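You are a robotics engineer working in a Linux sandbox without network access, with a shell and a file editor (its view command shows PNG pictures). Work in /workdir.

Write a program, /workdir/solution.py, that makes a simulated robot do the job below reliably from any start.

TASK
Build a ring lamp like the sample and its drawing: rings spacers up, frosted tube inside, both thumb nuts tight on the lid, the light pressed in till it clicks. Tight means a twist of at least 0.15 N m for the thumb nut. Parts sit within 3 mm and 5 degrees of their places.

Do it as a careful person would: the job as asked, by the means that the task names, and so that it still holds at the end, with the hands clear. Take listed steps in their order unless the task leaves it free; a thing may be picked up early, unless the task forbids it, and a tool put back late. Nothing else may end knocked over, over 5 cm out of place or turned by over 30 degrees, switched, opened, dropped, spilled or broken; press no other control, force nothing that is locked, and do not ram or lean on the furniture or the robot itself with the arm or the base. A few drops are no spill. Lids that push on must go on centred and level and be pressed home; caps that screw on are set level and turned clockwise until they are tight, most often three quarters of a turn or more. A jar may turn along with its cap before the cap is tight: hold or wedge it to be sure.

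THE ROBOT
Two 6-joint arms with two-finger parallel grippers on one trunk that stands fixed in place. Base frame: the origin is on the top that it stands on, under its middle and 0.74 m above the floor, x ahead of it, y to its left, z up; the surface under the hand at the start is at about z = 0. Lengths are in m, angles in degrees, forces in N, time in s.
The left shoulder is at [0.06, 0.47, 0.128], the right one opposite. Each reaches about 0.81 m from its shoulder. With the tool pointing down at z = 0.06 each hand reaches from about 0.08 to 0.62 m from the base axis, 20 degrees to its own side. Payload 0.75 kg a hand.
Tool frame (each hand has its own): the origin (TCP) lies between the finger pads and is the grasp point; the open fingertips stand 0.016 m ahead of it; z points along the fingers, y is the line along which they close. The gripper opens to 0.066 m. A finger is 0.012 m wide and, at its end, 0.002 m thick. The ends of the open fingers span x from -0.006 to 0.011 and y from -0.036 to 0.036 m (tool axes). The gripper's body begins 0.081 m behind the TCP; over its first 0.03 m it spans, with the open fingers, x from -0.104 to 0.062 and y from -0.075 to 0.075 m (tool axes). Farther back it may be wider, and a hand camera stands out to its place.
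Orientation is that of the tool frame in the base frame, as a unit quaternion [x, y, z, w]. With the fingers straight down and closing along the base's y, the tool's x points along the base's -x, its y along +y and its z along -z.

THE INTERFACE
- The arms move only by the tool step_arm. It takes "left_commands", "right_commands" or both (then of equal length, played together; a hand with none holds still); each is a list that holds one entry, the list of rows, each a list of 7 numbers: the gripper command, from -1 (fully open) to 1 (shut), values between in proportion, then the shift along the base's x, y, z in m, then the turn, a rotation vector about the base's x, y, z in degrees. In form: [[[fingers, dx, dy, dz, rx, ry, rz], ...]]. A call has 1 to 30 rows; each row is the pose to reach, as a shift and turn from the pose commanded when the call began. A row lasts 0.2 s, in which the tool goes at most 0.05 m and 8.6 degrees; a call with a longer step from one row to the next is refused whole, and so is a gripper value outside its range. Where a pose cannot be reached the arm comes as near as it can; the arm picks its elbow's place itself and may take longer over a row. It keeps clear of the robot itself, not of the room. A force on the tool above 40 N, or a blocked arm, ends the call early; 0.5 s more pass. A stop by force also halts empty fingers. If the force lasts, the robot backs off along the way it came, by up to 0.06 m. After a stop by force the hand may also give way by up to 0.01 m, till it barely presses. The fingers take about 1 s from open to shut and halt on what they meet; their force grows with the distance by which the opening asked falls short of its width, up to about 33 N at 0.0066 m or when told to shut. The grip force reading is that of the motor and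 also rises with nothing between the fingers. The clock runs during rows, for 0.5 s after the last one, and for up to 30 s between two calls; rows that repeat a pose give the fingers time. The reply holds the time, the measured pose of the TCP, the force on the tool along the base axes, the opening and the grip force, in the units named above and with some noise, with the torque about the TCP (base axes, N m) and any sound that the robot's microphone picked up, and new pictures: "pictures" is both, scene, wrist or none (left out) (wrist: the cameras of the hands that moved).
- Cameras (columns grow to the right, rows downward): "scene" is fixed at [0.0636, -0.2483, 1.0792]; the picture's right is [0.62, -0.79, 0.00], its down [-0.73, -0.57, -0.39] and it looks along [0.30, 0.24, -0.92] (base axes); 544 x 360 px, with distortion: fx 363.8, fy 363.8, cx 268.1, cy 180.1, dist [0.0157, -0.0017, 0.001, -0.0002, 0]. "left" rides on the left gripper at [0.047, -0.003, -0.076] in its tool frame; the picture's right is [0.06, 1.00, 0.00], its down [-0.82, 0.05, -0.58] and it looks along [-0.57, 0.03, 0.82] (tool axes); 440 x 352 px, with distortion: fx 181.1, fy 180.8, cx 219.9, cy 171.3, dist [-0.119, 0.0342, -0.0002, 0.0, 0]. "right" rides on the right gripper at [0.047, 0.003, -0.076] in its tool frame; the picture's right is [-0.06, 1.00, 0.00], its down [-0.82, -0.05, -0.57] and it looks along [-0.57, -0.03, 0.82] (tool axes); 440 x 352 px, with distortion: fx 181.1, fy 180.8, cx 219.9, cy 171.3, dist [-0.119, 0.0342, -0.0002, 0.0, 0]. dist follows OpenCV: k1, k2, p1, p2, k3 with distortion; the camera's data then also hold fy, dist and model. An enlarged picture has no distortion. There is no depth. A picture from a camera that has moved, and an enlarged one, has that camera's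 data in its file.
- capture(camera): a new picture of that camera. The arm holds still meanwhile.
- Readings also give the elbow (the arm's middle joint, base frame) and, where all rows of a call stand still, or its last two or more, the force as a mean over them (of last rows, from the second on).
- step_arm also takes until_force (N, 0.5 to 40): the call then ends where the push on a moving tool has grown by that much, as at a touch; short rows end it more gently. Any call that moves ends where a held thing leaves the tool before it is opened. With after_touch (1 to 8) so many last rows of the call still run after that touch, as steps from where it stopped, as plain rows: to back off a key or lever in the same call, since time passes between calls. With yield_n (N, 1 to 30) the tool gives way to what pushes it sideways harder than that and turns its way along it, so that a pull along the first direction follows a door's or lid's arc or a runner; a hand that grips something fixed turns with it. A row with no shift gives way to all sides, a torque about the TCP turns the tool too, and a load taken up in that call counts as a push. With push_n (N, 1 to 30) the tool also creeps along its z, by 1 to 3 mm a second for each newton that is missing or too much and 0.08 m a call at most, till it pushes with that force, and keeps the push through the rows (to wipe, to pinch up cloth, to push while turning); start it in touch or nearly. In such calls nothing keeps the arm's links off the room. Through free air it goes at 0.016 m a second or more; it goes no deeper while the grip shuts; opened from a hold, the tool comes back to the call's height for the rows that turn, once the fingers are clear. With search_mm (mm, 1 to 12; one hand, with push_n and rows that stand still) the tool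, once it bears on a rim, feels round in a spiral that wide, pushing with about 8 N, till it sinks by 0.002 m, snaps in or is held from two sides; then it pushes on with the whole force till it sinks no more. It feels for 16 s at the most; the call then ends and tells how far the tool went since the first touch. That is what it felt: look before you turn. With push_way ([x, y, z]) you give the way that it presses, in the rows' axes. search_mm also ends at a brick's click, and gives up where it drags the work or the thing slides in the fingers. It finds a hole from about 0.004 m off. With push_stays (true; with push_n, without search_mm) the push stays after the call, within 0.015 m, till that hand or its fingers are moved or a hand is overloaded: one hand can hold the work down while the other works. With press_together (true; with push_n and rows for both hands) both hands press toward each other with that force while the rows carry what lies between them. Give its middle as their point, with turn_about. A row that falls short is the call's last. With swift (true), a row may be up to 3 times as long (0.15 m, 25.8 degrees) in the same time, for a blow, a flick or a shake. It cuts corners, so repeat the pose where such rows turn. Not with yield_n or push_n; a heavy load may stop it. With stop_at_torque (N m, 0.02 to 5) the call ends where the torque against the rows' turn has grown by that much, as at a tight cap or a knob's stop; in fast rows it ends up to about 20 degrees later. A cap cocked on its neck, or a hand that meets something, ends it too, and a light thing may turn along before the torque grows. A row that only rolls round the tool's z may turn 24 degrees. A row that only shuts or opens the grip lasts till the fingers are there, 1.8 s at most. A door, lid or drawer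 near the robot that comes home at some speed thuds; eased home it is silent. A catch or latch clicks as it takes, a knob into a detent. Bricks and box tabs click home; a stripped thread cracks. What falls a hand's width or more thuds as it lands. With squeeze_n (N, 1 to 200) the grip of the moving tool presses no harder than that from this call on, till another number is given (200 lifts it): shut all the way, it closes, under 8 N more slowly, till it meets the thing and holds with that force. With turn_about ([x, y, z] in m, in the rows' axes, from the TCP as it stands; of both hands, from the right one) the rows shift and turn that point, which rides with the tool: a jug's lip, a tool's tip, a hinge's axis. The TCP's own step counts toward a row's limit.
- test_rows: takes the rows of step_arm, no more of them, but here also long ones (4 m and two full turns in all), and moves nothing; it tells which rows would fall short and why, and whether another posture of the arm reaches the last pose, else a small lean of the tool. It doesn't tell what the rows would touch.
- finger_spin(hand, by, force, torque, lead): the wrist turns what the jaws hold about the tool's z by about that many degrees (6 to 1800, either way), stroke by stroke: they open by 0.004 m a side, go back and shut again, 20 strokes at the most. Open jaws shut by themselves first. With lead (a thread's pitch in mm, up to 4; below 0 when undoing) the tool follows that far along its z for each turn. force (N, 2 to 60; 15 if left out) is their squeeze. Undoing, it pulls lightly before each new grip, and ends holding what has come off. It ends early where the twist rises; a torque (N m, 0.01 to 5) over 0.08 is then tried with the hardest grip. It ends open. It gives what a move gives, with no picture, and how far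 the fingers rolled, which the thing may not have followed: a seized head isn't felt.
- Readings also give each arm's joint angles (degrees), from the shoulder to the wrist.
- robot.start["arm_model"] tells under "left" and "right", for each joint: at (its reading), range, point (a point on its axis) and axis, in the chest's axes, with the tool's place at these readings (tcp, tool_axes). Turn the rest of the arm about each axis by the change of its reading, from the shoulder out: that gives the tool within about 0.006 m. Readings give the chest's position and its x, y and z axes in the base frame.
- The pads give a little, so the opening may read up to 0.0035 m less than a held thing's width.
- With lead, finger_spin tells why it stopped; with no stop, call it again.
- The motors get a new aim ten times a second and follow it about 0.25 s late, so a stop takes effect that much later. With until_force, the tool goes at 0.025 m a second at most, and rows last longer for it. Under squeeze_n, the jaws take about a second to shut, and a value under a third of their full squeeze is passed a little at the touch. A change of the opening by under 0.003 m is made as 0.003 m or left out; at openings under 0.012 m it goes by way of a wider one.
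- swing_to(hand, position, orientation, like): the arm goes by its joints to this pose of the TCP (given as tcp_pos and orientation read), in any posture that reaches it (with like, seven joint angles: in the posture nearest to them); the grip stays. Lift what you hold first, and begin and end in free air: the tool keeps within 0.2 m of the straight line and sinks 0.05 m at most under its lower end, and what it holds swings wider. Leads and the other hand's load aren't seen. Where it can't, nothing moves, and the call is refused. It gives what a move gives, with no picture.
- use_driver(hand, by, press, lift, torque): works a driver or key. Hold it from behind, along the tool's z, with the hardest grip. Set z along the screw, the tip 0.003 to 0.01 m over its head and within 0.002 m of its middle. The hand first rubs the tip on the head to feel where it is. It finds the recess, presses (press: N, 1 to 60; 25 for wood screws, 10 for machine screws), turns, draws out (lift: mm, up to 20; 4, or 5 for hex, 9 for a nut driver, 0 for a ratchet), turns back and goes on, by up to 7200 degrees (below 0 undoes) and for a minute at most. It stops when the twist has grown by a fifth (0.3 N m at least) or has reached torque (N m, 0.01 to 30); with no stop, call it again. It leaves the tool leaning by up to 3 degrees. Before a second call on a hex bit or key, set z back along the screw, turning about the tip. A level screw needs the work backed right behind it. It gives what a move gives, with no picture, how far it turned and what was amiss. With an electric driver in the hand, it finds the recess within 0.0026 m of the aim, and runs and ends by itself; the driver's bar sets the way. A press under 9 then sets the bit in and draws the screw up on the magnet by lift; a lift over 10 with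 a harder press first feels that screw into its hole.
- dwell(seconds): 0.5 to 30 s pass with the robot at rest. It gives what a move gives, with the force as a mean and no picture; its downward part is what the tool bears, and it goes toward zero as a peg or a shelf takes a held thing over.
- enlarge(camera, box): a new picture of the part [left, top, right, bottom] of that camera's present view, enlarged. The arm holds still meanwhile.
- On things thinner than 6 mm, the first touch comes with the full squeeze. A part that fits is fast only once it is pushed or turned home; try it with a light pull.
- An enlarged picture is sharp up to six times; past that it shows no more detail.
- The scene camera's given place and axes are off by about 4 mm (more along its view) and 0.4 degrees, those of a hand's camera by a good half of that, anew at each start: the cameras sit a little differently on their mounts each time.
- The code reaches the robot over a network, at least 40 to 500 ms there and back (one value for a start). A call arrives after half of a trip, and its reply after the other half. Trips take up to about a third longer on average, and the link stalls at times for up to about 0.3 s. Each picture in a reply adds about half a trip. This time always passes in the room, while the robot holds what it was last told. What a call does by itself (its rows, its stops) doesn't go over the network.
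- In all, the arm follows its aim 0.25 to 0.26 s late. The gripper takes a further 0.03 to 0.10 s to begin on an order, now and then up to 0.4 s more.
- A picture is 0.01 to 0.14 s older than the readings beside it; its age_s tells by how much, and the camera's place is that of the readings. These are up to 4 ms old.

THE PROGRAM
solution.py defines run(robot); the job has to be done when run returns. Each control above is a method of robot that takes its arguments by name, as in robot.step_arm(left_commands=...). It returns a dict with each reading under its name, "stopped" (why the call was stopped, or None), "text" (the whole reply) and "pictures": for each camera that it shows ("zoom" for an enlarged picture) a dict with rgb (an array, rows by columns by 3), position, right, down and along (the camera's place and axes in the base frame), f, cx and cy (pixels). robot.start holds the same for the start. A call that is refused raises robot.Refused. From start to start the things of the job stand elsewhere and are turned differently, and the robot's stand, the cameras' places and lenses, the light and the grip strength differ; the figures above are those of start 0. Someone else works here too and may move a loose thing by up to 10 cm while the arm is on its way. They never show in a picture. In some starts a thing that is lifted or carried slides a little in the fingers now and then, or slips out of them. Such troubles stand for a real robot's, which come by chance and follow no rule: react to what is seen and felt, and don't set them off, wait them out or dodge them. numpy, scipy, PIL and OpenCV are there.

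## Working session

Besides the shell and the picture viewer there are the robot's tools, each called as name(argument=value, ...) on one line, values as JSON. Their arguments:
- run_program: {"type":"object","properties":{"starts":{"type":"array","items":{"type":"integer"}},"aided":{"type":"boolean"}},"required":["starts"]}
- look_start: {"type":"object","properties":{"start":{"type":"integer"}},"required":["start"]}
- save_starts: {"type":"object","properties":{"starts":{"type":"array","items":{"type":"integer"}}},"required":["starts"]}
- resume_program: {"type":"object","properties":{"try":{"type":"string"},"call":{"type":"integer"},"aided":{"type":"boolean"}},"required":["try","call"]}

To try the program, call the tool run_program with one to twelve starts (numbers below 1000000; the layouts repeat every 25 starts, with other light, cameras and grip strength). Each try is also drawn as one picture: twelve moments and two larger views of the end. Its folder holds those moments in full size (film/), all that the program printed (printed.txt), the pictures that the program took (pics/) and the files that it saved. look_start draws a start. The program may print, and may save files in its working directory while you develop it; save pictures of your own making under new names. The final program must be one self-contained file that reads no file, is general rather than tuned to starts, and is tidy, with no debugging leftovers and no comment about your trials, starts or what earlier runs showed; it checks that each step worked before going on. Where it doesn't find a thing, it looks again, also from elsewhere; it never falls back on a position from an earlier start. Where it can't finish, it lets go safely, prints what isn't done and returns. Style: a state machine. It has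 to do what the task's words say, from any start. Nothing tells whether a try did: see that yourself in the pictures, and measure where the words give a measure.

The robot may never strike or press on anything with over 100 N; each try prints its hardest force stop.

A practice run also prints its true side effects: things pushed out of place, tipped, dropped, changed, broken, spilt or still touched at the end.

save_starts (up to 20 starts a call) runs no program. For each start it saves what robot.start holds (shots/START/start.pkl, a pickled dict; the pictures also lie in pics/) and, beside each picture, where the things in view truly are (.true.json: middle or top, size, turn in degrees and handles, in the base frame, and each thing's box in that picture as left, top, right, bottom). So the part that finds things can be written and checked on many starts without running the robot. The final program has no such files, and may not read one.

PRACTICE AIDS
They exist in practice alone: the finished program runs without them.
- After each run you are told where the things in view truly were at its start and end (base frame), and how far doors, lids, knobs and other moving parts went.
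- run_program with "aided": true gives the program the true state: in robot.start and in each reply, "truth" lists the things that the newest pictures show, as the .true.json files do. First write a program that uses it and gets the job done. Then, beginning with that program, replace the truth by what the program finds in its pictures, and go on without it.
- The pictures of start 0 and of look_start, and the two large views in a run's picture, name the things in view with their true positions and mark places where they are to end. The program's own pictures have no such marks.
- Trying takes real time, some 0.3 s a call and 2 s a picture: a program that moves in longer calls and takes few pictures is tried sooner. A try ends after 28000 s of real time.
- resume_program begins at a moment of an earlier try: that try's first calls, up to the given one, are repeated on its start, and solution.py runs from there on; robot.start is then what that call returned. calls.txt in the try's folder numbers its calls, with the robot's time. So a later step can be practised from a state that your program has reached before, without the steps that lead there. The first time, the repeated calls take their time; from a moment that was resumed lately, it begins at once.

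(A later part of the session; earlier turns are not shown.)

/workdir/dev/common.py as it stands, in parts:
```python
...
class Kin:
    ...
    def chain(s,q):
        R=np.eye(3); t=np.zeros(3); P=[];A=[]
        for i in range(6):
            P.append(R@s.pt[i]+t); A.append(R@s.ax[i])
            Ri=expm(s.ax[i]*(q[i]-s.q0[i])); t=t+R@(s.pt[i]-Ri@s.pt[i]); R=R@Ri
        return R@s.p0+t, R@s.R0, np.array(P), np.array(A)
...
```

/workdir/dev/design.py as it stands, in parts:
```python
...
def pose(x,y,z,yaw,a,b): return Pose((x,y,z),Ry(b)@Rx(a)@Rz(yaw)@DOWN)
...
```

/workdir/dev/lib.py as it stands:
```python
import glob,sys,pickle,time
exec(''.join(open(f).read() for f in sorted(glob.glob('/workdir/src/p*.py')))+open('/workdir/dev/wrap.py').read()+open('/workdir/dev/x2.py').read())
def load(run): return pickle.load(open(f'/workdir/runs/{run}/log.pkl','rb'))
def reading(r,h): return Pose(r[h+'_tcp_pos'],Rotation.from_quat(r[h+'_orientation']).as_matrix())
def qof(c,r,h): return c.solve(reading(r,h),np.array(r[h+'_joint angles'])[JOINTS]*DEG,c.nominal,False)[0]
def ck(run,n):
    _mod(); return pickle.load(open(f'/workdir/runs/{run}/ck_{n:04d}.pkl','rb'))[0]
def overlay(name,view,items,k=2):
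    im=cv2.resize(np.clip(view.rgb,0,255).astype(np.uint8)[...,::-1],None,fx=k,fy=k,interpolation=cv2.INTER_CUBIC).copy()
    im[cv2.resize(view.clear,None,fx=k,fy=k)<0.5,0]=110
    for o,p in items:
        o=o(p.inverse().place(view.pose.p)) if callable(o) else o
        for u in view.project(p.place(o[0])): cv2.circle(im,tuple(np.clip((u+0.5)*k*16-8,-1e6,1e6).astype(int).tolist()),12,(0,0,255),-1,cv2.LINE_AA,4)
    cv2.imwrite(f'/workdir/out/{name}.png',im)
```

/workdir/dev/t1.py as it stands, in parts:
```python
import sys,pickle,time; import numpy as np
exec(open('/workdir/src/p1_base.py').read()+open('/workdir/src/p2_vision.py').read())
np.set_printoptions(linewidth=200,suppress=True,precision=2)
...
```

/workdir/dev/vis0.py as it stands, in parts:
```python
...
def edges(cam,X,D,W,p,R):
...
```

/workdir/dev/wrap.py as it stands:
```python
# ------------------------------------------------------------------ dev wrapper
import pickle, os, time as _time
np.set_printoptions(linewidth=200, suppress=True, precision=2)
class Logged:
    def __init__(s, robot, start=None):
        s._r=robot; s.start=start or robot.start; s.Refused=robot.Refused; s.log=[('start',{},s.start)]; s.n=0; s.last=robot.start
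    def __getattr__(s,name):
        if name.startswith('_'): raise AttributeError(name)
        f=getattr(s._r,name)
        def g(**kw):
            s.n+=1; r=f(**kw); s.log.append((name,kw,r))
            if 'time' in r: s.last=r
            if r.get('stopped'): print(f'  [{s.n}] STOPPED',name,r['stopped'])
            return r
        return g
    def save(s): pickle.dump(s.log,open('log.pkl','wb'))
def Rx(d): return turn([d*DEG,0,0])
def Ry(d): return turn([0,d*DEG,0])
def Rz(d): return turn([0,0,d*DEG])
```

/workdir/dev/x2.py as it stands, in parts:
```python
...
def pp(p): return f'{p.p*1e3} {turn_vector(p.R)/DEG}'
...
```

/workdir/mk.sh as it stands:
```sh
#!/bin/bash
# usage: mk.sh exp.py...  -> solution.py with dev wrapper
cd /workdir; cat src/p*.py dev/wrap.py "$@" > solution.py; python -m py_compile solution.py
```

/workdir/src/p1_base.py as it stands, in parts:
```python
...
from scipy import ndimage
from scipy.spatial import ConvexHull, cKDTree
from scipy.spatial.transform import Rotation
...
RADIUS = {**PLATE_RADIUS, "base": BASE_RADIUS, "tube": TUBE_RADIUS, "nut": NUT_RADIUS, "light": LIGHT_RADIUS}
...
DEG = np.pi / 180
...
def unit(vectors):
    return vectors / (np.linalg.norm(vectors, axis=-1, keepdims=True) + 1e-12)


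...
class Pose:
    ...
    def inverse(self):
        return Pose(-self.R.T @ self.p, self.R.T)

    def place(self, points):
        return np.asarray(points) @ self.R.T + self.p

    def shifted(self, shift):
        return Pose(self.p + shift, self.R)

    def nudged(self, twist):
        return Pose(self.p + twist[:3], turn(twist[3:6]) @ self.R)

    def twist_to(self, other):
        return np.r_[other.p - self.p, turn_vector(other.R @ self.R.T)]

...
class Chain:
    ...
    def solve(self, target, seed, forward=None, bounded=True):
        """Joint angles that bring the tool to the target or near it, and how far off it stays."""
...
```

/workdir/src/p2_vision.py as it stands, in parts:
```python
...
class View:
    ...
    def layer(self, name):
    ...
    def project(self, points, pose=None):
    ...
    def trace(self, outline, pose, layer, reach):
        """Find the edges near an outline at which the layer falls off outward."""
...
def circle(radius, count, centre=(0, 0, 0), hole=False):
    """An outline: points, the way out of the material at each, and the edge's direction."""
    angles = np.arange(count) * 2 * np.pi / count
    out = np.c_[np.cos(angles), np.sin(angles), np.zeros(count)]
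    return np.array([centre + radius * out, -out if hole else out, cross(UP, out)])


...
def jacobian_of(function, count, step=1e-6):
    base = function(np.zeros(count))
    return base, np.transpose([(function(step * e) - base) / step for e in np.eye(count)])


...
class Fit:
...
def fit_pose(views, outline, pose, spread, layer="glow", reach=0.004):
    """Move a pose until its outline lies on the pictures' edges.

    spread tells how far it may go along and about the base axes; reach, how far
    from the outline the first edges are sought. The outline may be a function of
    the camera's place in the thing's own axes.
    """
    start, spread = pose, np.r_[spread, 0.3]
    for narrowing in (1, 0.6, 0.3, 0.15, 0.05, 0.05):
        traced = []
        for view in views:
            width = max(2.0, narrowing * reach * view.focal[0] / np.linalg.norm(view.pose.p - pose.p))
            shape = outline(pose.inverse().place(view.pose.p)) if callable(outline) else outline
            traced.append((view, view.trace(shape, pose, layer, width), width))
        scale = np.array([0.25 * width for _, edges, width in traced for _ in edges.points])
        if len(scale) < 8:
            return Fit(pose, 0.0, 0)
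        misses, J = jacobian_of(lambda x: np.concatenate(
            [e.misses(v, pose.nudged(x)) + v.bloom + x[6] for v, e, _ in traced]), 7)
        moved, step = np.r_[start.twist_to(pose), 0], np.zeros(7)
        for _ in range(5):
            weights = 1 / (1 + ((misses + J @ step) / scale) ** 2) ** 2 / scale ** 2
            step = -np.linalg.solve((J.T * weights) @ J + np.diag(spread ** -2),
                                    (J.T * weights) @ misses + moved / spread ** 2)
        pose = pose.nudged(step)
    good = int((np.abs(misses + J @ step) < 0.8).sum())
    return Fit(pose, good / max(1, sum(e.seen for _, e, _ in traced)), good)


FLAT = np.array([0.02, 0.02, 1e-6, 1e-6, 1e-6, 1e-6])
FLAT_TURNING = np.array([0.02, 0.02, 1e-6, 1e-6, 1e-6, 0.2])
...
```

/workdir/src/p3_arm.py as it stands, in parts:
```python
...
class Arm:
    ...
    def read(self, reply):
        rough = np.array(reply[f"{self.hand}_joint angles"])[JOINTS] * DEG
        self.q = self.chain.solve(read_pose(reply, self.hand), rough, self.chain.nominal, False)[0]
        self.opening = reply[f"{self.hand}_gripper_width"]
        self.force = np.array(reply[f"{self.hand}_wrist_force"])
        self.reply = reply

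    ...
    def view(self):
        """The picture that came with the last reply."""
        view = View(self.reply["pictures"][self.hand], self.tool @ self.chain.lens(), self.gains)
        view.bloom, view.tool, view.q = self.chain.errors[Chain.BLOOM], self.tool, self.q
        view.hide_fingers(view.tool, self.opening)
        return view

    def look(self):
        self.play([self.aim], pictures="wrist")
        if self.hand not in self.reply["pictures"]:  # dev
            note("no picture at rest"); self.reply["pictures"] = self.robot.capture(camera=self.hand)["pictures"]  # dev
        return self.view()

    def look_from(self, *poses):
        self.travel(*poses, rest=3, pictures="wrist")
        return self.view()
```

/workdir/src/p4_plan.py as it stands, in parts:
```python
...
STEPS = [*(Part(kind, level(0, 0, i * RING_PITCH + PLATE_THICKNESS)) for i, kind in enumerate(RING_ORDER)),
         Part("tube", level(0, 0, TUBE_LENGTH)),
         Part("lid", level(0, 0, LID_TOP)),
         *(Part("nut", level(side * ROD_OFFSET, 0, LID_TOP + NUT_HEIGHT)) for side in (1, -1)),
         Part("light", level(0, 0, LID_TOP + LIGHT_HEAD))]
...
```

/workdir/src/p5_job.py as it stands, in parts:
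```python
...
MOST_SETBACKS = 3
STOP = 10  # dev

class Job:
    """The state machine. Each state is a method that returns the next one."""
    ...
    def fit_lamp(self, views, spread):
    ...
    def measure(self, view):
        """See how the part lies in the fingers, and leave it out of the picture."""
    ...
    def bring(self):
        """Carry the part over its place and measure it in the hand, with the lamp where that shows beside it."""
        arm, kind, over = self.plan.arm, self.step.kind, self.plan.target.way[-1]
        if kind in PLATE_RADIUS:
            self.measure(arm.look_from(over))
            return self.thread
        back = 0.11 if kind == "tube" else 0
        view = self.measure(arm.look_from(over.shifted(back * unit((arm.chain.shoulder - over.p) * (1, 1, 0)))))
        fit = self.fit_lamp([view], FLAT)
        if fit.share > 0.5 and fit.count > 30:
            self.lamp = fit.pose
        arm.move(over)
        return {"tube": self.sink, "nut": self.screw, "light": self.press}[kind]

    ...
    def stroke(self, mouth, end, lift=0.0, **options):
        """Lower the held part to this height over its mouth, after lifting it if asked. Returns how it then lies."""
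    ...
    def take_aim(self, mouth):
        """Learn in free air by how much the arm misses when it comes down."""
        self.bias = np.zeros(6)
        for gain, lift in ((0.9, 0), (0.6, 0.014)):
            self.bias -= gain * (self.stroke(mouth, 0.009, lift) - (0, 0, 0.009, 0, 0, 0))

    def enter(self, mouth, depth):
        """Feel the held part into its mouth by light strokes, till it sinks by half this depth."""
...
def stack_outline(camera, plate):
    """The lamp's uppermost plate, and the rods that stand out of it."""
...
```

```bash
cd /workdir && cat runs/023_start5/notes.txt; ls runs/023_start5
```

```text
[335] t=1204 step 8 choose
    plan right tube [ 0.    4.   -1.14] [ 110.4  -110.4    29.58] [0.35 0.03 0.24] [0.   0.06 0.53]
[335] t=1204 step 8 inspect
    lamp [-0.34 -0.91  0.   -0.   -0.    0.54] 0.77 218
    top small [-0.11 -0.29  0.42 -0.09  0.08 -0.01] 0.78 182
[337] t=1218 step 8 pick
    before [-0.04  0.06  1.84 -0.01 -0.    0.  ] 0.95 91
    at grasp [-0.01  0.34  0.4   0.01  0.01  0.31]
    opening 0.0459 0.0478 [-0.61  0.14 -0.31  0.03 -0.    0.41]
[345] t=1239 step 8 bring
    foot 0.75
    in hand [ 0.05  0.31 -0.46 -0.04  0.04 -0.  ] 0.97 62
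    lamp [-0.12 -0.46 -0.   -0.   -0.   -0.  ] 0.59 85
[347] t=1248 step 8 sink
    stroke 9.0 0 [ 2.8  -0.87  5.69 -0.49  0.21 -0.51] [0. 0. 0. 0. 0. 0.] [6.5 9.2 3.2]
    stroke 9.0 14 [ 1.98  0.49  6.08 -0.12 -0.02 -0.07] [-2.52  0.78  2.98  0.44 -0.19  0.46] [ 7.3 11.   4.2]
    stroke -8.0 0 [ 0.8  -0.02 -8.93 -0.13 -0.03 -0.19] [-3.7   0.49  4.73  0.51 -0.17  0.5 ] [ 7.3 10.3  2.8]
    stroke -20.9 0 [  0.16   0.48 -21.25  -0.22   0.11   0.1 ] [-4.18  0.5   4.73  0.59 -0.15  0.62] [ 6.4 10.1  3.4]
    stroke -33.2 0 [ -0.24   0.06 -33.76  -0.23   0.1    0.01] [-4.28  0.21  4.73  0.72 -0.22  0.56] [6.7 9.8 2.5]
    stroke -45.8 0 [ -0.52   0.14 -43.93   0.4   -0.31  -0.01] [-4.14  0.17  4.73  0.85 -0.29  0.55] [5.5 7.8 1.4]
    stroke -55.9 0 [ -1.28  -0.38 -51.75   0.4   -0.16  -0.02] [-3.82  0.09  4.73  0.61 -0.1   0.56] [5.2 7.2 1.9]
    stroke -65.9 0 [ -1.89   0.28 -56.     0.61  -0.24   0.43] [-3.06  0.32  4.73  0.38 -0.01  0.57] [3.1 4.4 2.1]
    stroke -75.9 0 [ -1.62   0.38 -61.53   0.53  -0.27   0.22] [-1.92  0.15  4.73  0.01  0.14  0.32] [1.4 2.4 2.3]
    stroke -85.9 0 [ -1.04   0.75 -71.84   0.51  -0.29   0.16] [-0.95 -0.08  4.73 -0.3   0.3   0.18] [-0.1  1.4  2.5]
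    stroke -92.0 0 [ -0.89   0.82 -77.96   0.03   0.07   0.14] [-0.33 -0.53  4.73 -0.61  0.48  0.09] [1.5 1.  2.3]
[360] t=1275 step 9 choose
    plan left lid [30.3  0.   8. ] [127.28 127.28   0.  ] [0.35 0.03 0.17] [0.   0.06 0.16]
[362] t=1283 step 9 inspect
    lamp [ 0.23  1.37  0.   -0.   -0.   -2.92] 0.59 177
    top tube [-0.88  0.64 -0.02 -0.24 -0.    0.  ] 0.98 94
[364] t=1294 step 9 pick
    before [-0.17  0.56  0.07 -0.14  0.13 -0.22] 0.82 108
    at grasp [-0.24 -0.27  0.09  0.16 -0.14  0.01]
    opening 0.0322 0.033100000000000004 [-1.   -0.47 -0.09 -0.18 -0.04 -0.32]
[373] t=1319 step 9 bring
    in hand [-3.47  0.08  0.   -1.22  1.66 -0.98] 0.76 77
[375] t=1328 step 9 thread
    stroke 9.0 0 [ 2.47  0.72 15.75 -0.68 -0.33  0.52] [0. 0. 0. 0. 0. 0.] [ 1.8 -2.7  2.7]
    stroke 9.0 14 [-0.21  0.21 10.93 -0.1  -0.07 -0.14] [-2.22 -0.65 -6.07  0.61  0.3  -0.47] [ 1.3 -0.8  2. ]
    stroke -7.0 0 [-0.52 -0.71 -0.08 -0.44 -0.31  0.04] [-2.09 -0.78 -7.23  0.67  0.34 -0.39] [ 2.7 -2.6 13.3]
    stroke -7.0 20 [-0.75 -1.08 -0.84 -0.33 -0.19 -0.19] [-1.78 -0.35 -7.23  0.93  0.53 -0.41] [ 1.6 -2.9 10.5]
    in hand [ 0.   -0.08  0.46 -0.44  0.08  0.09] 0.76 76
    stroke -7.0 0 [-0.58 -0.07 -0.2  -0.2   0.03  0.12] [-1.33  0.3  -7.23  1.13  0.65 -0.3 ] [ 2.  -5.1 11.8]
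    stroke -7.0 20 [-0.68 -0.22 -0.08 -0.07 -0.08 -0.25] [-0.99  0.34 -7.23  1.25  0.63 -0.37] [ 2.2 -3.8 11.5]
    stroke -7.0 20 [-0.3  -0.52 -0.2  -0.2   0.03 -0.1 ] [-0.58  0.47 -7.23  1.29  0.67 -0.22] [ 3.  -4.6 12. ]
    in hand [ 0.04 -0.01  0.04 -0.02 -0.1   0.17] 0.81 81
    stroke -7.0 0 [-0.62  0.07 -0.18 -0.    0.06 -0.06] [-0.4   0.78 -7.23  1.41  0.65 -0.16] [ 0.4 -1.9  9.1]
    stroke -7.0 20 [ 0.19 -0.14  0.22  0.13 -0.16 -0.  ] [-0.03  0.74 -7.23  1.41  0.62 -0.12] [ 2.1 -4.1 13.1]
    stroke -7.0 20 [ 0.38  0.78  0.05  0.24 -0.16 -0.09] [-0.14  0.82 -7.23  1.33  0.71 -0.12] [ 2.8 -2.9 13.2]
    in hand [ 0.   -0.01  0.03 -0.05 -0.02  0.04] 0.79 79
    stroke -7.0 0 [-0.97 -0.79 -0.46 -0.06  0.04 -0.07] [-0.37  0.36 -7.23  1.19  0.81 -0.07] [ 1.6 -4.4 12. ]
    stroke -7.0 20 [ 0.55 -0.22 -7.69  0.39  0.29  0.32] [ 0.21  0.83 -7.23  1.22  0.79 -0.02] [ 2.4 -3.5  2.2]
    stroke -15.0 0 [ -0.17  -0.25 -16.22   0.28   0.28   0.41] [ 0.21  0.83 -7.23  1.22  0.79 -0.02] [ 2.4 -3.6  4.1]
    in hand [ 0.06  0.19  0.13 -0.3   0.06 -0.09] 0.75 75
[393] t=1376 step 10 finish
calls.txt
ck_0335.pkl
ck_0345.pkl
ck_0360.pkl
ck_0373.pkl
ck_0393.pkl
film
film.png
log.pkl
notes.txt
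o0337_lamp8_0.jpg
o0337_lamp8_1.jpg
o0338_look8.jpg
o0346_held8.jpg
o0346_lamp8_0.jpg
o0364_lamp9_0.jpg
o0364_lamp9_1.jpg
o0366_look9.jpg
o0375_held9.jpg
o0380_held9.jpg
o0384_held9.jpg
o0388_held9.jpg
o0391_held9.jpg
pics
printed.txt
solution.py
```

View /workdir/runs/023_start5/film.png

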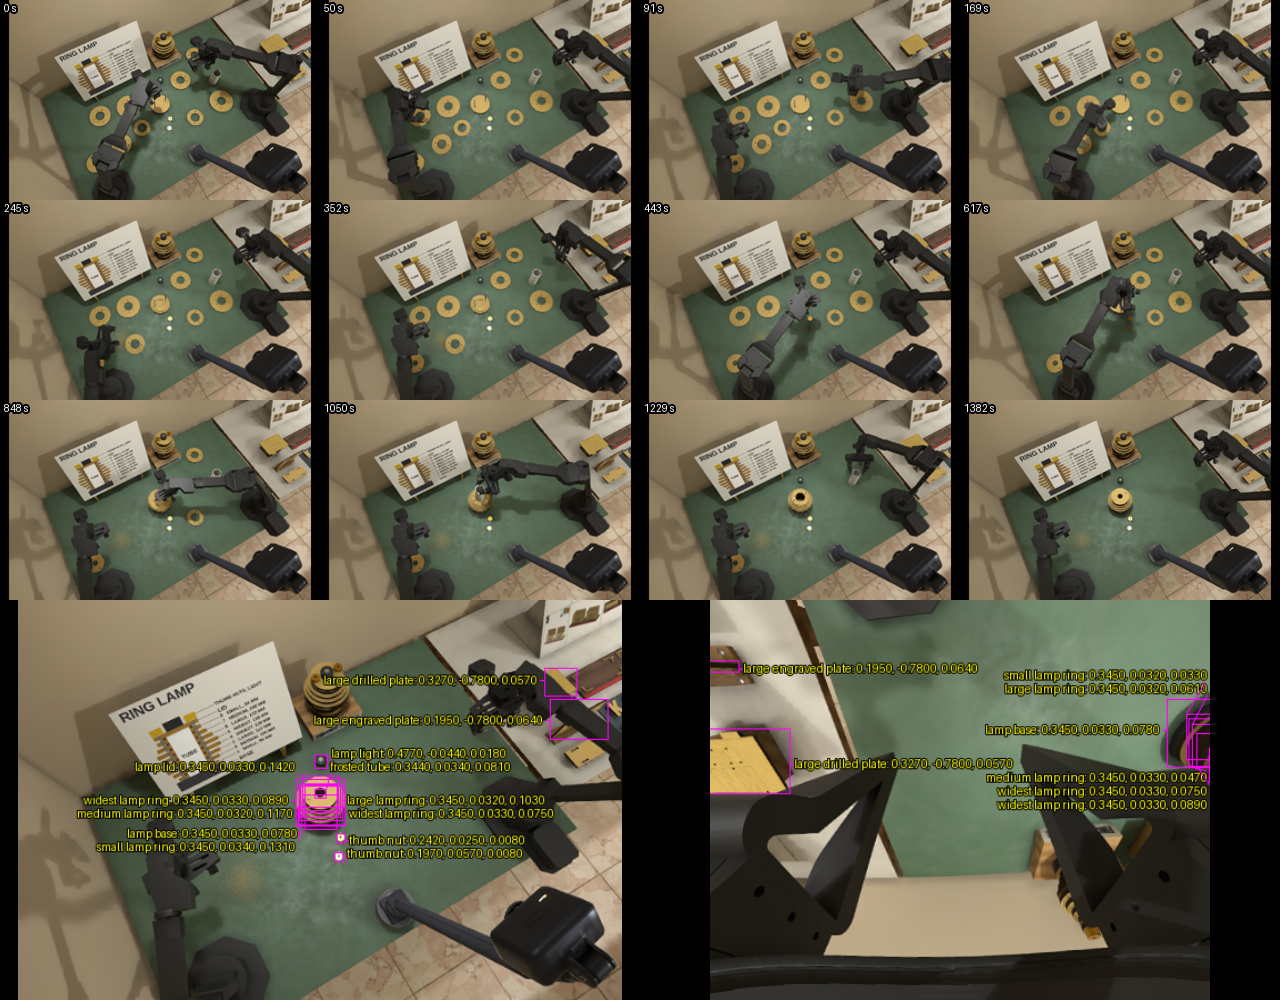

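```bash
cd /workdir && cat dev/mont.py; R=runs/023_start5; python dev/mont.py out/m.png 2 0.8 $R/o0364_lamp9_0.jpg $R/o0364_lamp9_1.jpg $R/o0375_held9.jpg $R/o0391_held9.jpg
```

```text
import sys, cv2, numpy as np, os
# usage: mont.py out cols scale files...
out=sys.argv[1]; cols=int(sys.argv[2]); sc=float(sys.argv[3]); fs=sys.argv[4:]
ims=[]
for f in fs:
    im=cv2.imread(f); im=cv2.resize(im,None,fx=sc,fy=sc,interpolation=cv2.INTER_CUBIC if sc>1 else cv2.INTER_AREA)
    cv2.putText(im,os.path.basename(f)[:-4],(3,12),0,0.45,(0,255,255),1); ims.append(im)
H=max(i.shape[0] for i in ims); W=max(i.shape[1] for i in ims)
rows=(len(ims)+cols-1)//cols
m=np.zeros((rows*H,cols*W,3),np.uint8)
for k,i in enumerate(ims): m[k//cols*H:k//cols*H+i.shape[0],k%cols*W:k%cols*W+i.shape[1]]=i
cv2.imwrite(out,m)
```

View /workdir/out/m.png

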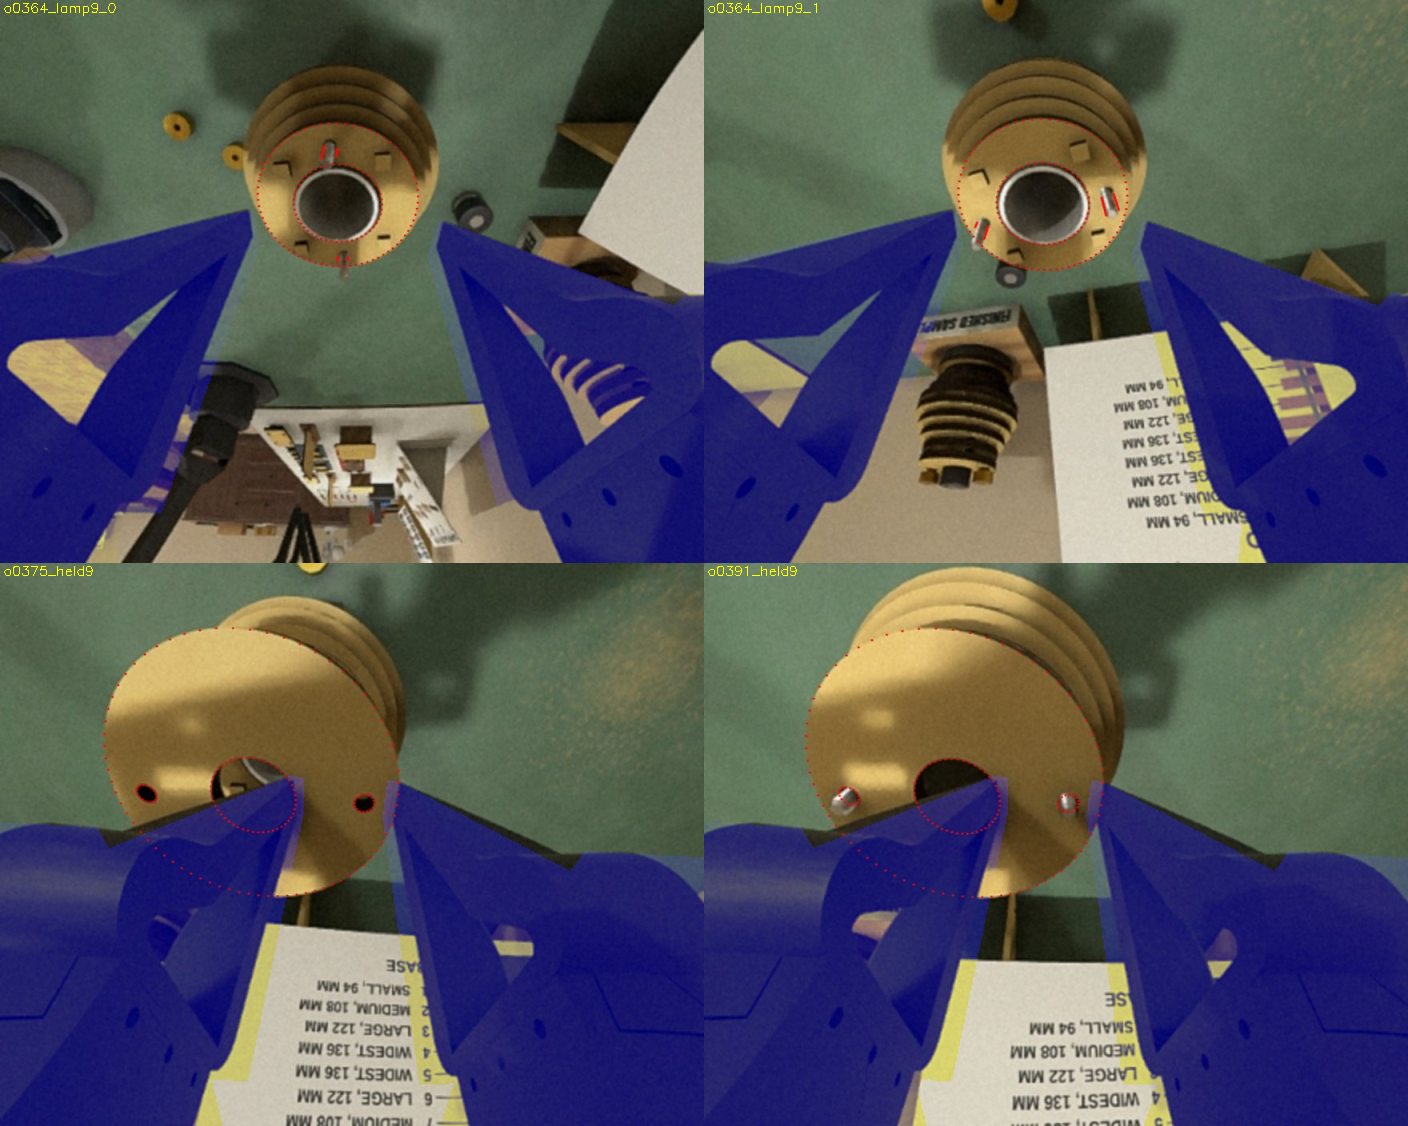

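```bash
cd /workdir && grep -hE "plan|  lamp|step" runs/022_start5/notes.txt | grep -A1 -B1 inspect | grep -E "plan|lamp" | cut -c1-90; cat > dev/v1.py <<'E'
__name__='x'; exec(open('/workdir/dev/lib.py').read())
L=load('023_start5'); j=ck('023_start5',360); a=j.arms[0]
print(pp(j.lamp)); j2=ck('023_start5',373); print(pp(j2.lamp))
vs=[]
for n in (363,364):
    a.read(L[n-335][2]); vs.append(a.view())
print([ (t['name'],np.round(t['centre'],4),t.get('yaw')) for t in L[364-335][2]['truth']['things']] if isinstance(L[364-335][2]['truth'],dict) else L[364-335][2]['truth'][:1])
ims=[]
for v in vs:
  c=v.project(j.lamp.place([0,0,0.11])).astype(int)
  crop=lambda im: cv2.resize(im[c[1]-60:c[1]+60,c[0]-70:c[0]+70],None,fx=4,fy=4,interpolation=cv2.INTER_CUBIC)
  im=crop(np.clip(v.rgb,0,255).astype(np.uint8)[...,::-1]).copy(); g=crop(cv2.cvtColor(np.clip(v.layer('glow')*2,0,255).astype(np.uint8),cv2.COLOR_GRAY2BGR)).copy()
  for p,col in ((j.lamp,(255,0,0)),(j2.lamp,(0,0,255))):
    o=stack_outline(p.inverse().place(v.pose.p),STEPS[7])
    for u in v.project(p.place(o[0])): cv2.circle(g,tuple((((u-c+(70,60))+0.5)*4).astype(int).tolist()),1,col,-1)
  ims.append(np.hstack([im,g]))
cv2.imwrite('out/m.png',np.vstack(ims))
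E
python dev/v1.py; rm -f notes.txt
```

```text
    plan left small [36.35  0.    8.  ] [127.28 127.28   0.  ] [0.   0.11 0.03]
    lamp [ 0.04  0.15 -0.    0.    0.    0.22] 0.79 335
    plan left medium [39.84  0.    8.  ] [127.28 127.28   0.  ] [0.   0.   0.03]
    lamp [-0.09 -0.63  0.    0.    0.   -0.96] 0.73 155
    plan left medium [39.84  0.    8.  ] [127.28 127.28   0.  ] [0.   0.   0.03]
    lamp [ 0.36 -0.23  0.   -0.    0.    0.39] 0.72 154
    plan left large [43.33  0.    8.  ] [127.28 127.28   0.  ] [0.   0.03 0.03]
    lamp [ 0.18  0.23  0.    0.   -0.    0.19] 0.78 309
    plan left widest [46.82  0.    8.  ] [127.28 127.28   0.  ] [0.   0.11 0.03]
    lamp [ 0.43 -0.39  0.   -0.   -0.   -0.4 ] 0.75 311
    plan right widest [46.82 -2.08  8.8 ] [-122.05 -122.05  -10.68] [0.25 0.02 0.35]
    lamp [-0.06  0.1   0.    0.   -0.    0.91] 0.85 366
    plan right widest [46.82 -2.08  8.8 ] [-122.05 -122.05  -10.68] [0.25 0.02 0.35]
    lamp [-0.19  0.05 -0.   -0.   -0.    0.16] 0.84 360
    plan right large [43.33 -2.08  8.8 ] [-122.05  122.05   10.68] [0.25 0.01 0.29]
    lamp [ 0.16  0.37  0.    0.   -0.    0.12] 0.86 367
    plan right medium [39.84 -2.08  8.8 ] [-122.05  122.05   10.68] [0.25 0.02 0.41]
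    lamp [0.37 0.31 0.   0.   0.   0.16] 0.57 221
    plan left small [36.35 -2.08  8.8 ] [-122.05  122.05   10.68] [0.25 0.15 0.17]
    lamp [ 0.44 -0.02  0.    0.   -0.   -0.28] 0.63 217
    plan right tube [ 0.    4.   -1.14] [ 110.4  -110.4    29.58] [0.   0.06 0.53]
    lamp [-0.25  0.34  0.    0.   -0.    0.12] 0.74 210
    plan right tube [ 0.    4.   -1.14] [ 110.4  -110.4    29.58] [0.   0.06 0.53]
    lamp [-0.25 -0.79  0.   -0.    0.    0.15] 0.78 221
[350.04  33.5   26.  ] [ 0.   -0.   94.48]
[350.28  34.88  26.  ] [-0.   -0.   91.56]
[{'name': 'lamp base', 'centre': [0.345, 0.033, 0.078], 'size': [0.112, 0.112, 0.156], 'yaw': -87.0, 'tilt': 0, 'foot_top_z': [0.0, 0.156]}]
```

View /workdir/out/m.png

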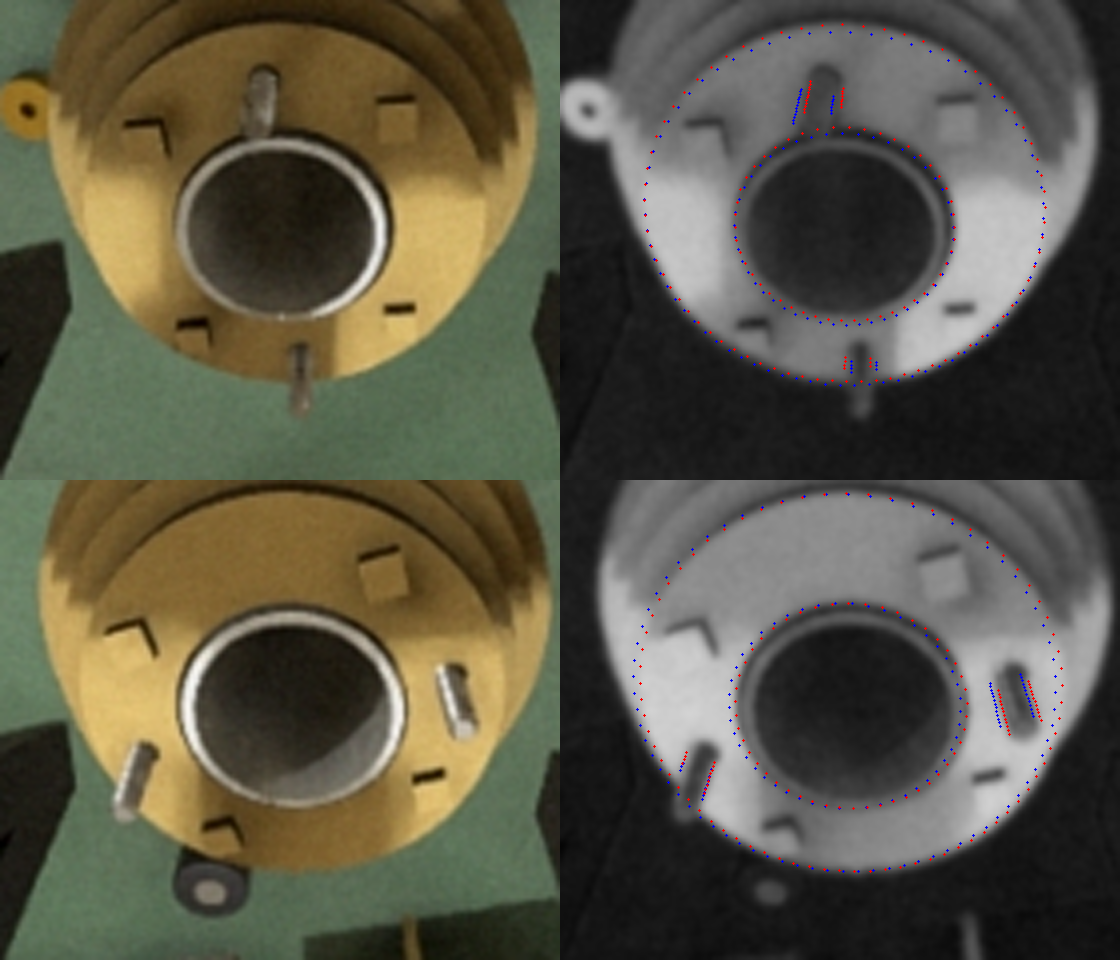

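```bash
cd /workdir && cat > dev/v2.py <<'E'
__name__='x'; exec(open('/workdir/dev/lib.py').read())
import re,os
def note(*a): pass
def overlay(*a,**k): pass
def inspections(run):
    L=load(run); txt=open(f'runs/{run}/notes.txt').read(); cks=sorted(int(f[3:7]) for f in os.listdir(f'runs/{run}') if f.startswith('ck_'))
    off=int(re.match(r'\[(\d+)\]',txt).group(1))
    for m in re.finditer(r'\[(\d+)\] t=\d+ step (\d+) inspect',txt):
        n=int(m.group(1)); j=ck(run,max(c for c in cks if c<=n)); vs=[]
        while len(vs)<2 and n+1-off<len(L):
            n+=1; r=L[n-off][2]
            if r.get('pictures'):
                a=j.arms[list(r['pictures'])[0]=='right']; a.read(r); vs.append(a.view())
        if len(vs)<2: continue
        T=[t for t in r.get('truth',[]) if t['name']=='lamp base']
        yield j,a,vs,T[0] if T else None
if __name__=='x' and len(sys.argv)>1 and sys.argv[0].endswith('v2.py'):
  for run in sys.argv[1:]:
    print(run); rows=[]
    for j,a,vs,T in inspections(run):
        f=j.fit_lamp(vs,FLAT_TURNING); d=(f.pose.yaw/DEG-T['yaw']+90)%180-90
        rows.append(f"{j.done}{a.hand[0]} {(f.pose.p[0]-T['centre'][0])*1e3:.1f} {(f.pose.p[1]-T['centre'][1])*1e3:.1f} {d:.1f}° s{f.share:.2f}")
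    print(' | '.join(rows))
E
python dev/v2.py 022_start2 022_start5 022_start8 023_start5
python - <<'E'
import re
s=open('/workdir/src/p2_vision.py').read()
old=s[s.index("    start, spread = pose, np.r_[spread, 0.3]"):s.index("FLAT = np.array")]
new='''    start, slack = pose, np.zeros((len(views), 3))
    spread = np.r_[spread, 0.3, np.full(slack.size, 0.001 if len(views) > 1 else 1e-6)]
    for narrowing in (1, 0.6, 0.3, 0.15, 0.05, 0.05):
        traced = []
        for view, shift in zip(views, slack):
            width = max(2.0, narrowing * reach * view.focal[0] / np.linalg.norm(view.pose.p - pose.p))
            shape = outline(pose.inverse().place(view.pose.p)) if callable(outline) else outline
            traced.append((view, shift, view.trace(shape, pose.shifted(shift), layer, width), width))
        scale = np.array([0.25 * width for _, _, edges, width in traced for _ in edges.points])
        if len(scale) < 8:
            return Fit(pose, 0.0, 0)
        misses, J = jacobian_of(lambda x: np.concatenate(
            [e.misses(v, pose.nudged(x).shifted(shift)) + v.bloom + x[6] for v, shift, e, _ in traced]), 7)
        J = np.c_[J, block_diag(*np.split(J[:, :3], np.cumsum([len(e.points) for _, _, e, _ in traced])[:-1]))]
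        moved, step = np.r_[start.twist_to(pose), 0, slack.ravel()], np.zeros(len(spread))
        for _ in range(5):
            weights = 1 / (1 + ((misses + J @ step) / scale) ** 2) ** 2 / scale ** 2
            step = -np.linalg.solve((J.T * weights) @ J + np.diag(spread ** -2),
                                    (J.T * weights) @ misses + moved / spread ** 2)
        pose, slack = pose.nudged(step), slack + step[7:].reshape(-1, 3)
    good = int((np.abs(misses + J @ step) < 0.8).sum())
    return Fit(pose, good / max(1, sum(e.seen for _, _, e, _ in traced)), good)


'''
s=s.replace(old,new)
s=s.replace("""the camera's place in the thing's own axes.
""","""the camera's place in the thing's own axes. Each of several views may be a little off by itself.
""")
open('/workdir/src/p2_vision.py','w').write(s)
s=open('/workdir/src/p1_base.py').read()
s=s.replace("from scipy.spatial import ConvexHull, cKDTree","from scipy.linalg import block_diag\nfrom scipy.spatial import ConvexHull")
open('/workdir/src/p1_base.py','w').write(s)
E
python dev/v2.py 022_start2 022_start5 022_start8 023_start5
```

```text
022_start2
0l 1.1 6.0 0.1° s0.81 | 1l 1.9 5.8 0.7° s0.73 | 2r 1.7 6.3 -0.1° s0.76 | 2l 0.9 6.2 -0.4° s0.74 | 3l 1.2 5.9 -0.8° s0.76 | 4r 1.6 6.3 -0.2° s0.75 | 4r 1.8 6.3 0.1° s0.75 | 4r 1.7 6.4 -0.0° s0.72
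022_start5
0l 5.1 1.5 0.5° s0.79 | 1l 5.0 0.9 -0.4° s0.73 | 1l 5.4 0.6 -0.0° s0.72 | 2l 5.4 1.4 0.2° s0.78 | 3l 5.8 1.1 -0.2° s0.75 | 4r 5.6 1.2 0.7° s0.85 | 4r 5.5 1.2 0.8° s0.84 | 5r 5.6 1.3 0.9° s0.86 | 6r 5.7 1.7 1.1° s0.57 | 7l 6.0 1.9 0.8° s0.63 | 8r 5.5 2.3 0.9° s0.74 | 8r 5.3 1.1 1.1° s0.78
022_start8
0l -0.6 1.2 -0.8° s0.76 | 0l -0.7 1.0 -0.4° s0.77 | 1l -0.5 0.7 -1.2° s0.80
023_start5
8r 5.2 1.0 1.5° s0.77 | 9l 5.3 1.9 -1.4° s0.59
022_start2
0l 1.3 6.2 -0.2° s0.77 | 1l 1.5 5.8 -0.7° s0.80 | 2r 1.6 6.3 -0.2° s0.75 | 2l 1.0 6.2 -0.7° s0.73 | 3l 1.3 6.3 -0.5° s0.80 | 4r 1.5 6.2 -0.2° s0.77 | 4r 1.5 6.3 -0.1° s0.74 | 4r 1.5 6.3 -0.2° s0.73
022_start5
0l 5.1 1.4 0.6° s0.78 | 1l 5.2 0.6 0.7° s0.78 | 1l 5.3 0.5 0.4° s0.74 | 2l 5.4 1.3 0.2° s0.78 | 3l 5.8 1.1 -0.3° s0.75 | 4r 5.5 1.2 0.5° s0.89 | 4r 5.4 1.0 0.6° s0.87 | 5r 5.6 1.3 1.0° s0.84 | 6r 5.1 2.5 0.1° s0.75 | 7l 5.9 1.9 0.5° s0.62 | 8r 5.2 2.1 1.0° s0.80 | 8r 5.3 0.9 1.3° s0.74
022_start8
0l -0.7 1.4 -0.5° s0.76 | 0l -0.7 1.1 -0.5° s0.79 | 1l -0.5 0.6 -1.5° s0.84
023_start5
8r 5.2 0.8 1.4° s0.73 | 9l 5.0 2.4 -1.5° s0.64
```

```bash
cd /workdir && python - <<'E'
s=open('/workdir/src/p5_job.py').read()
s=s.replace("STOP = 10  # dev","STOP = 13  # dev")
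s=s.replace('''        back = 0.11 if kind == "tube" else 0
        view = self.measure(arm.look_from(over.shifted(back * unit((arm.chain.shoulder - over.p) * (1, 1, 0)))))
''','''        if kind == "tube":
            back = 0.11 * unit((arm.chain.shoulder - over.p) * (1, 1, 0))
        else:
            back = -1.5 * RADIUS[kind] * unit(over.R[:, 0] * (1, 1, 0))
        view = self.measure(arm.look_from(over.shifted(back)))
''')
open('/workdir/src/p5_job.py','w').write(s)
E
cat > dev/r.py <<'E'
RESUME=('023_start5',393,'choose')
def tr(job,name='thumb nut'):
    r=job.robot.last
    return [(t['centre'],t['yaw'],t['tilt']) for t in r.get('truth',[]) if t['name'] in (name,'lamp base')]
def screw(self):
    arm,mouth=self.plan.arm,self.mouth()
    note('limits',arm.chain.limits/DEG,arm.q/DEG, pp(self.held))
    self.take_aim(mouth)
    v=arm.look(); self.measure(v); note(tr(self))
    self.stroke(mouth,-0.005,pictures='wrist'); note(tr(self)); self.measure(arm.view())
    enter(self,self.finish)
Job.screw=screw
E
./mk.sh dev/x2.py dev/r.py
```

```text
(no output)
```

resume_program(try="023_start5", call=393, aided=true)

```text
start 5: the program ran to its end; ended at 1413 s after 10 calls; force stops 1, the hardest at 40 N; side effects: rl ring0 is still touched; picture: runs/024_start5/film.png
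truly, at the start (base frame, m): lamp base middle [0.345, 0.033, 0.078], turned -87.0 degrees; frosted tube middle [0.323, -0.328, 0.055], turned -110.0 degrees; lamp lid middle [0.229, 0.497, 0.005], turned 14.0 degrees; small lamp ring middle [0.179, -0.105, 0.007], turned -37.0 degrees; medium lamp ring middle [0.25, 0.33, 0.007], turned -127.0 degrees; large lamp ring middle [0.424, -0.157, 0.007], turned -79.0 degrees; widest lamp ring middle [0.43, 0.2, 0.007], turned -20.0 degrees; widest lamp ring middle [0.188, -0.295, 0.007], turned -84.0 degrees; large lamp ring middle [0.458, 0.369, 0.007], turned -43.0 degrees; medium lamp ring middle [0.533, -0.331, 0.007], turned -116.0 degrees; small lamp ring middle [0.276, 0.19, 0.007], turned -173.0 degrees; thumb nut middle [0.197, 0.057, 0.008], turned -117.0 degrees; thumb nut middle [0.242, 0.025, 0.008], turned -87.0 degrees; lamp light middle [0.477, -0.044, 0.018], turned -89.0 degrees
truly, at the end (base frame, m): lamp base middle [0.294, -0.027, 0.078], turned -53.0 degrees; frosted tube middle [0.256, -0.255, 0.024], turned -138.0 degrees; lamp lid middle [0.39, 0.082, 0.005], turned -172.0 degrees; small lamp ring middle [0.295, -0.028, 0.132], turned -53.0 degrees; medium lamp ring middle [0.294, -0.027, 0.047], turned -53.0 degrees; large lamp ring middle [0.295, -0.027, 0.103], turned -54.0 degrees; widest lamp ring middle [0.294, -0.027, 0.075], turned -53.0 degrees; widest lamp ring middle [0.294, -0.027, 0.089], turned 127.0 degrees; large lamp ring middle [0.294, -0.027, 0.061], turned -53.0 degrees; medium lamp ring middle [0.295, -0.027, 0.117], turned -53.0 degrees; small lamp ring middle [0.294, -0.027, 0.033], turned -54.0 degrees; thumb nut middle [0.197, 0.057, 0.008], turned -117.0 degrees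; thumb nut middle [0.242, 0.025, 0.008], turned -87.0 degrees; lamp light middle [0.477, -0.044, 0.018], turned -89.0 degrees; large engraved plate middle [0.195, -0.78, 0.064], turned -90.0 degrees; large drilled plate middle [0.327, -0.78, 0.057], turned -90.0 degrees
  [403] STOPPED step_arm stopped in row 2 (left hand): the force on the tool passed its limit at 40 N (the readings are from after the stop); the commanded pose is now the measured one
Setback: the left arm stopped: stopped in row 2 (left hand): the force on the tool passed its limit at 40 N (the readings are from after the stop); the commanded pose is now the measured one
cpu 4
```

```bash
cd /workdir && head -3 runs/023_start5/calls.txt | cut -c1-200; sed -n '333,338p' runs/023_start5/calls.txt | cut -c1-200; tail -5 runs/023_start5/calls.txt | cut -c1-200; wc -l runs/02[234]_start5/calls.txt; cat runs/024_start5/notes.txt; sed -n '333,338p;392,396p' runs/024_start5/calls.txt | cut -c1-200; cat runs/024_start5/printed.txt | head
```

```text
1 1.8 s swing_to
2 3.6 s swing_to
3 7.7 s step_arm
333 1200.2 s step_arm
334 1202.7 s step_arm
335 1203.9 s swing_to
336 1212.4 s step_arm
337 1218.2 s step_arm
338 1224.0 s step_arm
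391 1371.6 s step_arm
392 1374.6 s step_arm
393 1376.3 s step_arm
394 1380.3 s step_arm
395 1381.4 s swing_to
  357 runs/022_start5/calls.txt
  395 runs/023_start5/calls.txt
  403 runs/024_start5/calls.txt
 1155 total
[393] t=1381 step 10 choose
    plan left nut [ 0.  -0.   2.5] [ 127.28 -127.28   -0.  ] [0.35 0.07 0.17] [0.   0.04 0.18]
[393] t=1381 step 10 inspect
    lamp [ 0.9   0.01  0.    0.   -0.   -0.43] 0.02 6
    top lid [ 0.59  1.54  1.82  2.71 -3.94  0.14] 0.0 0
[395] t=1396 step 10 pick
    before [ 0.44 -0.15 -2.2  -0.02  0.1   0.  ] 0.59 48
    SETBACK the left arm stopped: stopped in row 2 (left hand): the force on the tool passed its limit at 40 N (the readings are from after the stop); the commanded pose is now the measured one
333 1200.2 s step_arm
334 1202.7 s step_arm
335 1203.9 s swing_to
336 1212.4 s step_arm
337 1218.2 s step_arm
338 1224.0 s step_arm
392 1379.4 s step_arm
393 1381.1 s step_arm
394 1390.8 s step_arm
395 1396.4 s step_arm
396 1401.6 s step_arm
  [403] STOPPED step_arm stopped in row 2 (left hand): the force on the tool passed its limit at 40 N (the readings are from after the stop); the commanded pose is now the measured one
Setback: the left arm stopped: stopped in row 2 (left hand): the force on the tool passed its limit at 40 N (the readings are from after the stop); the commanded pose is now the measured one
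cpu 4
```

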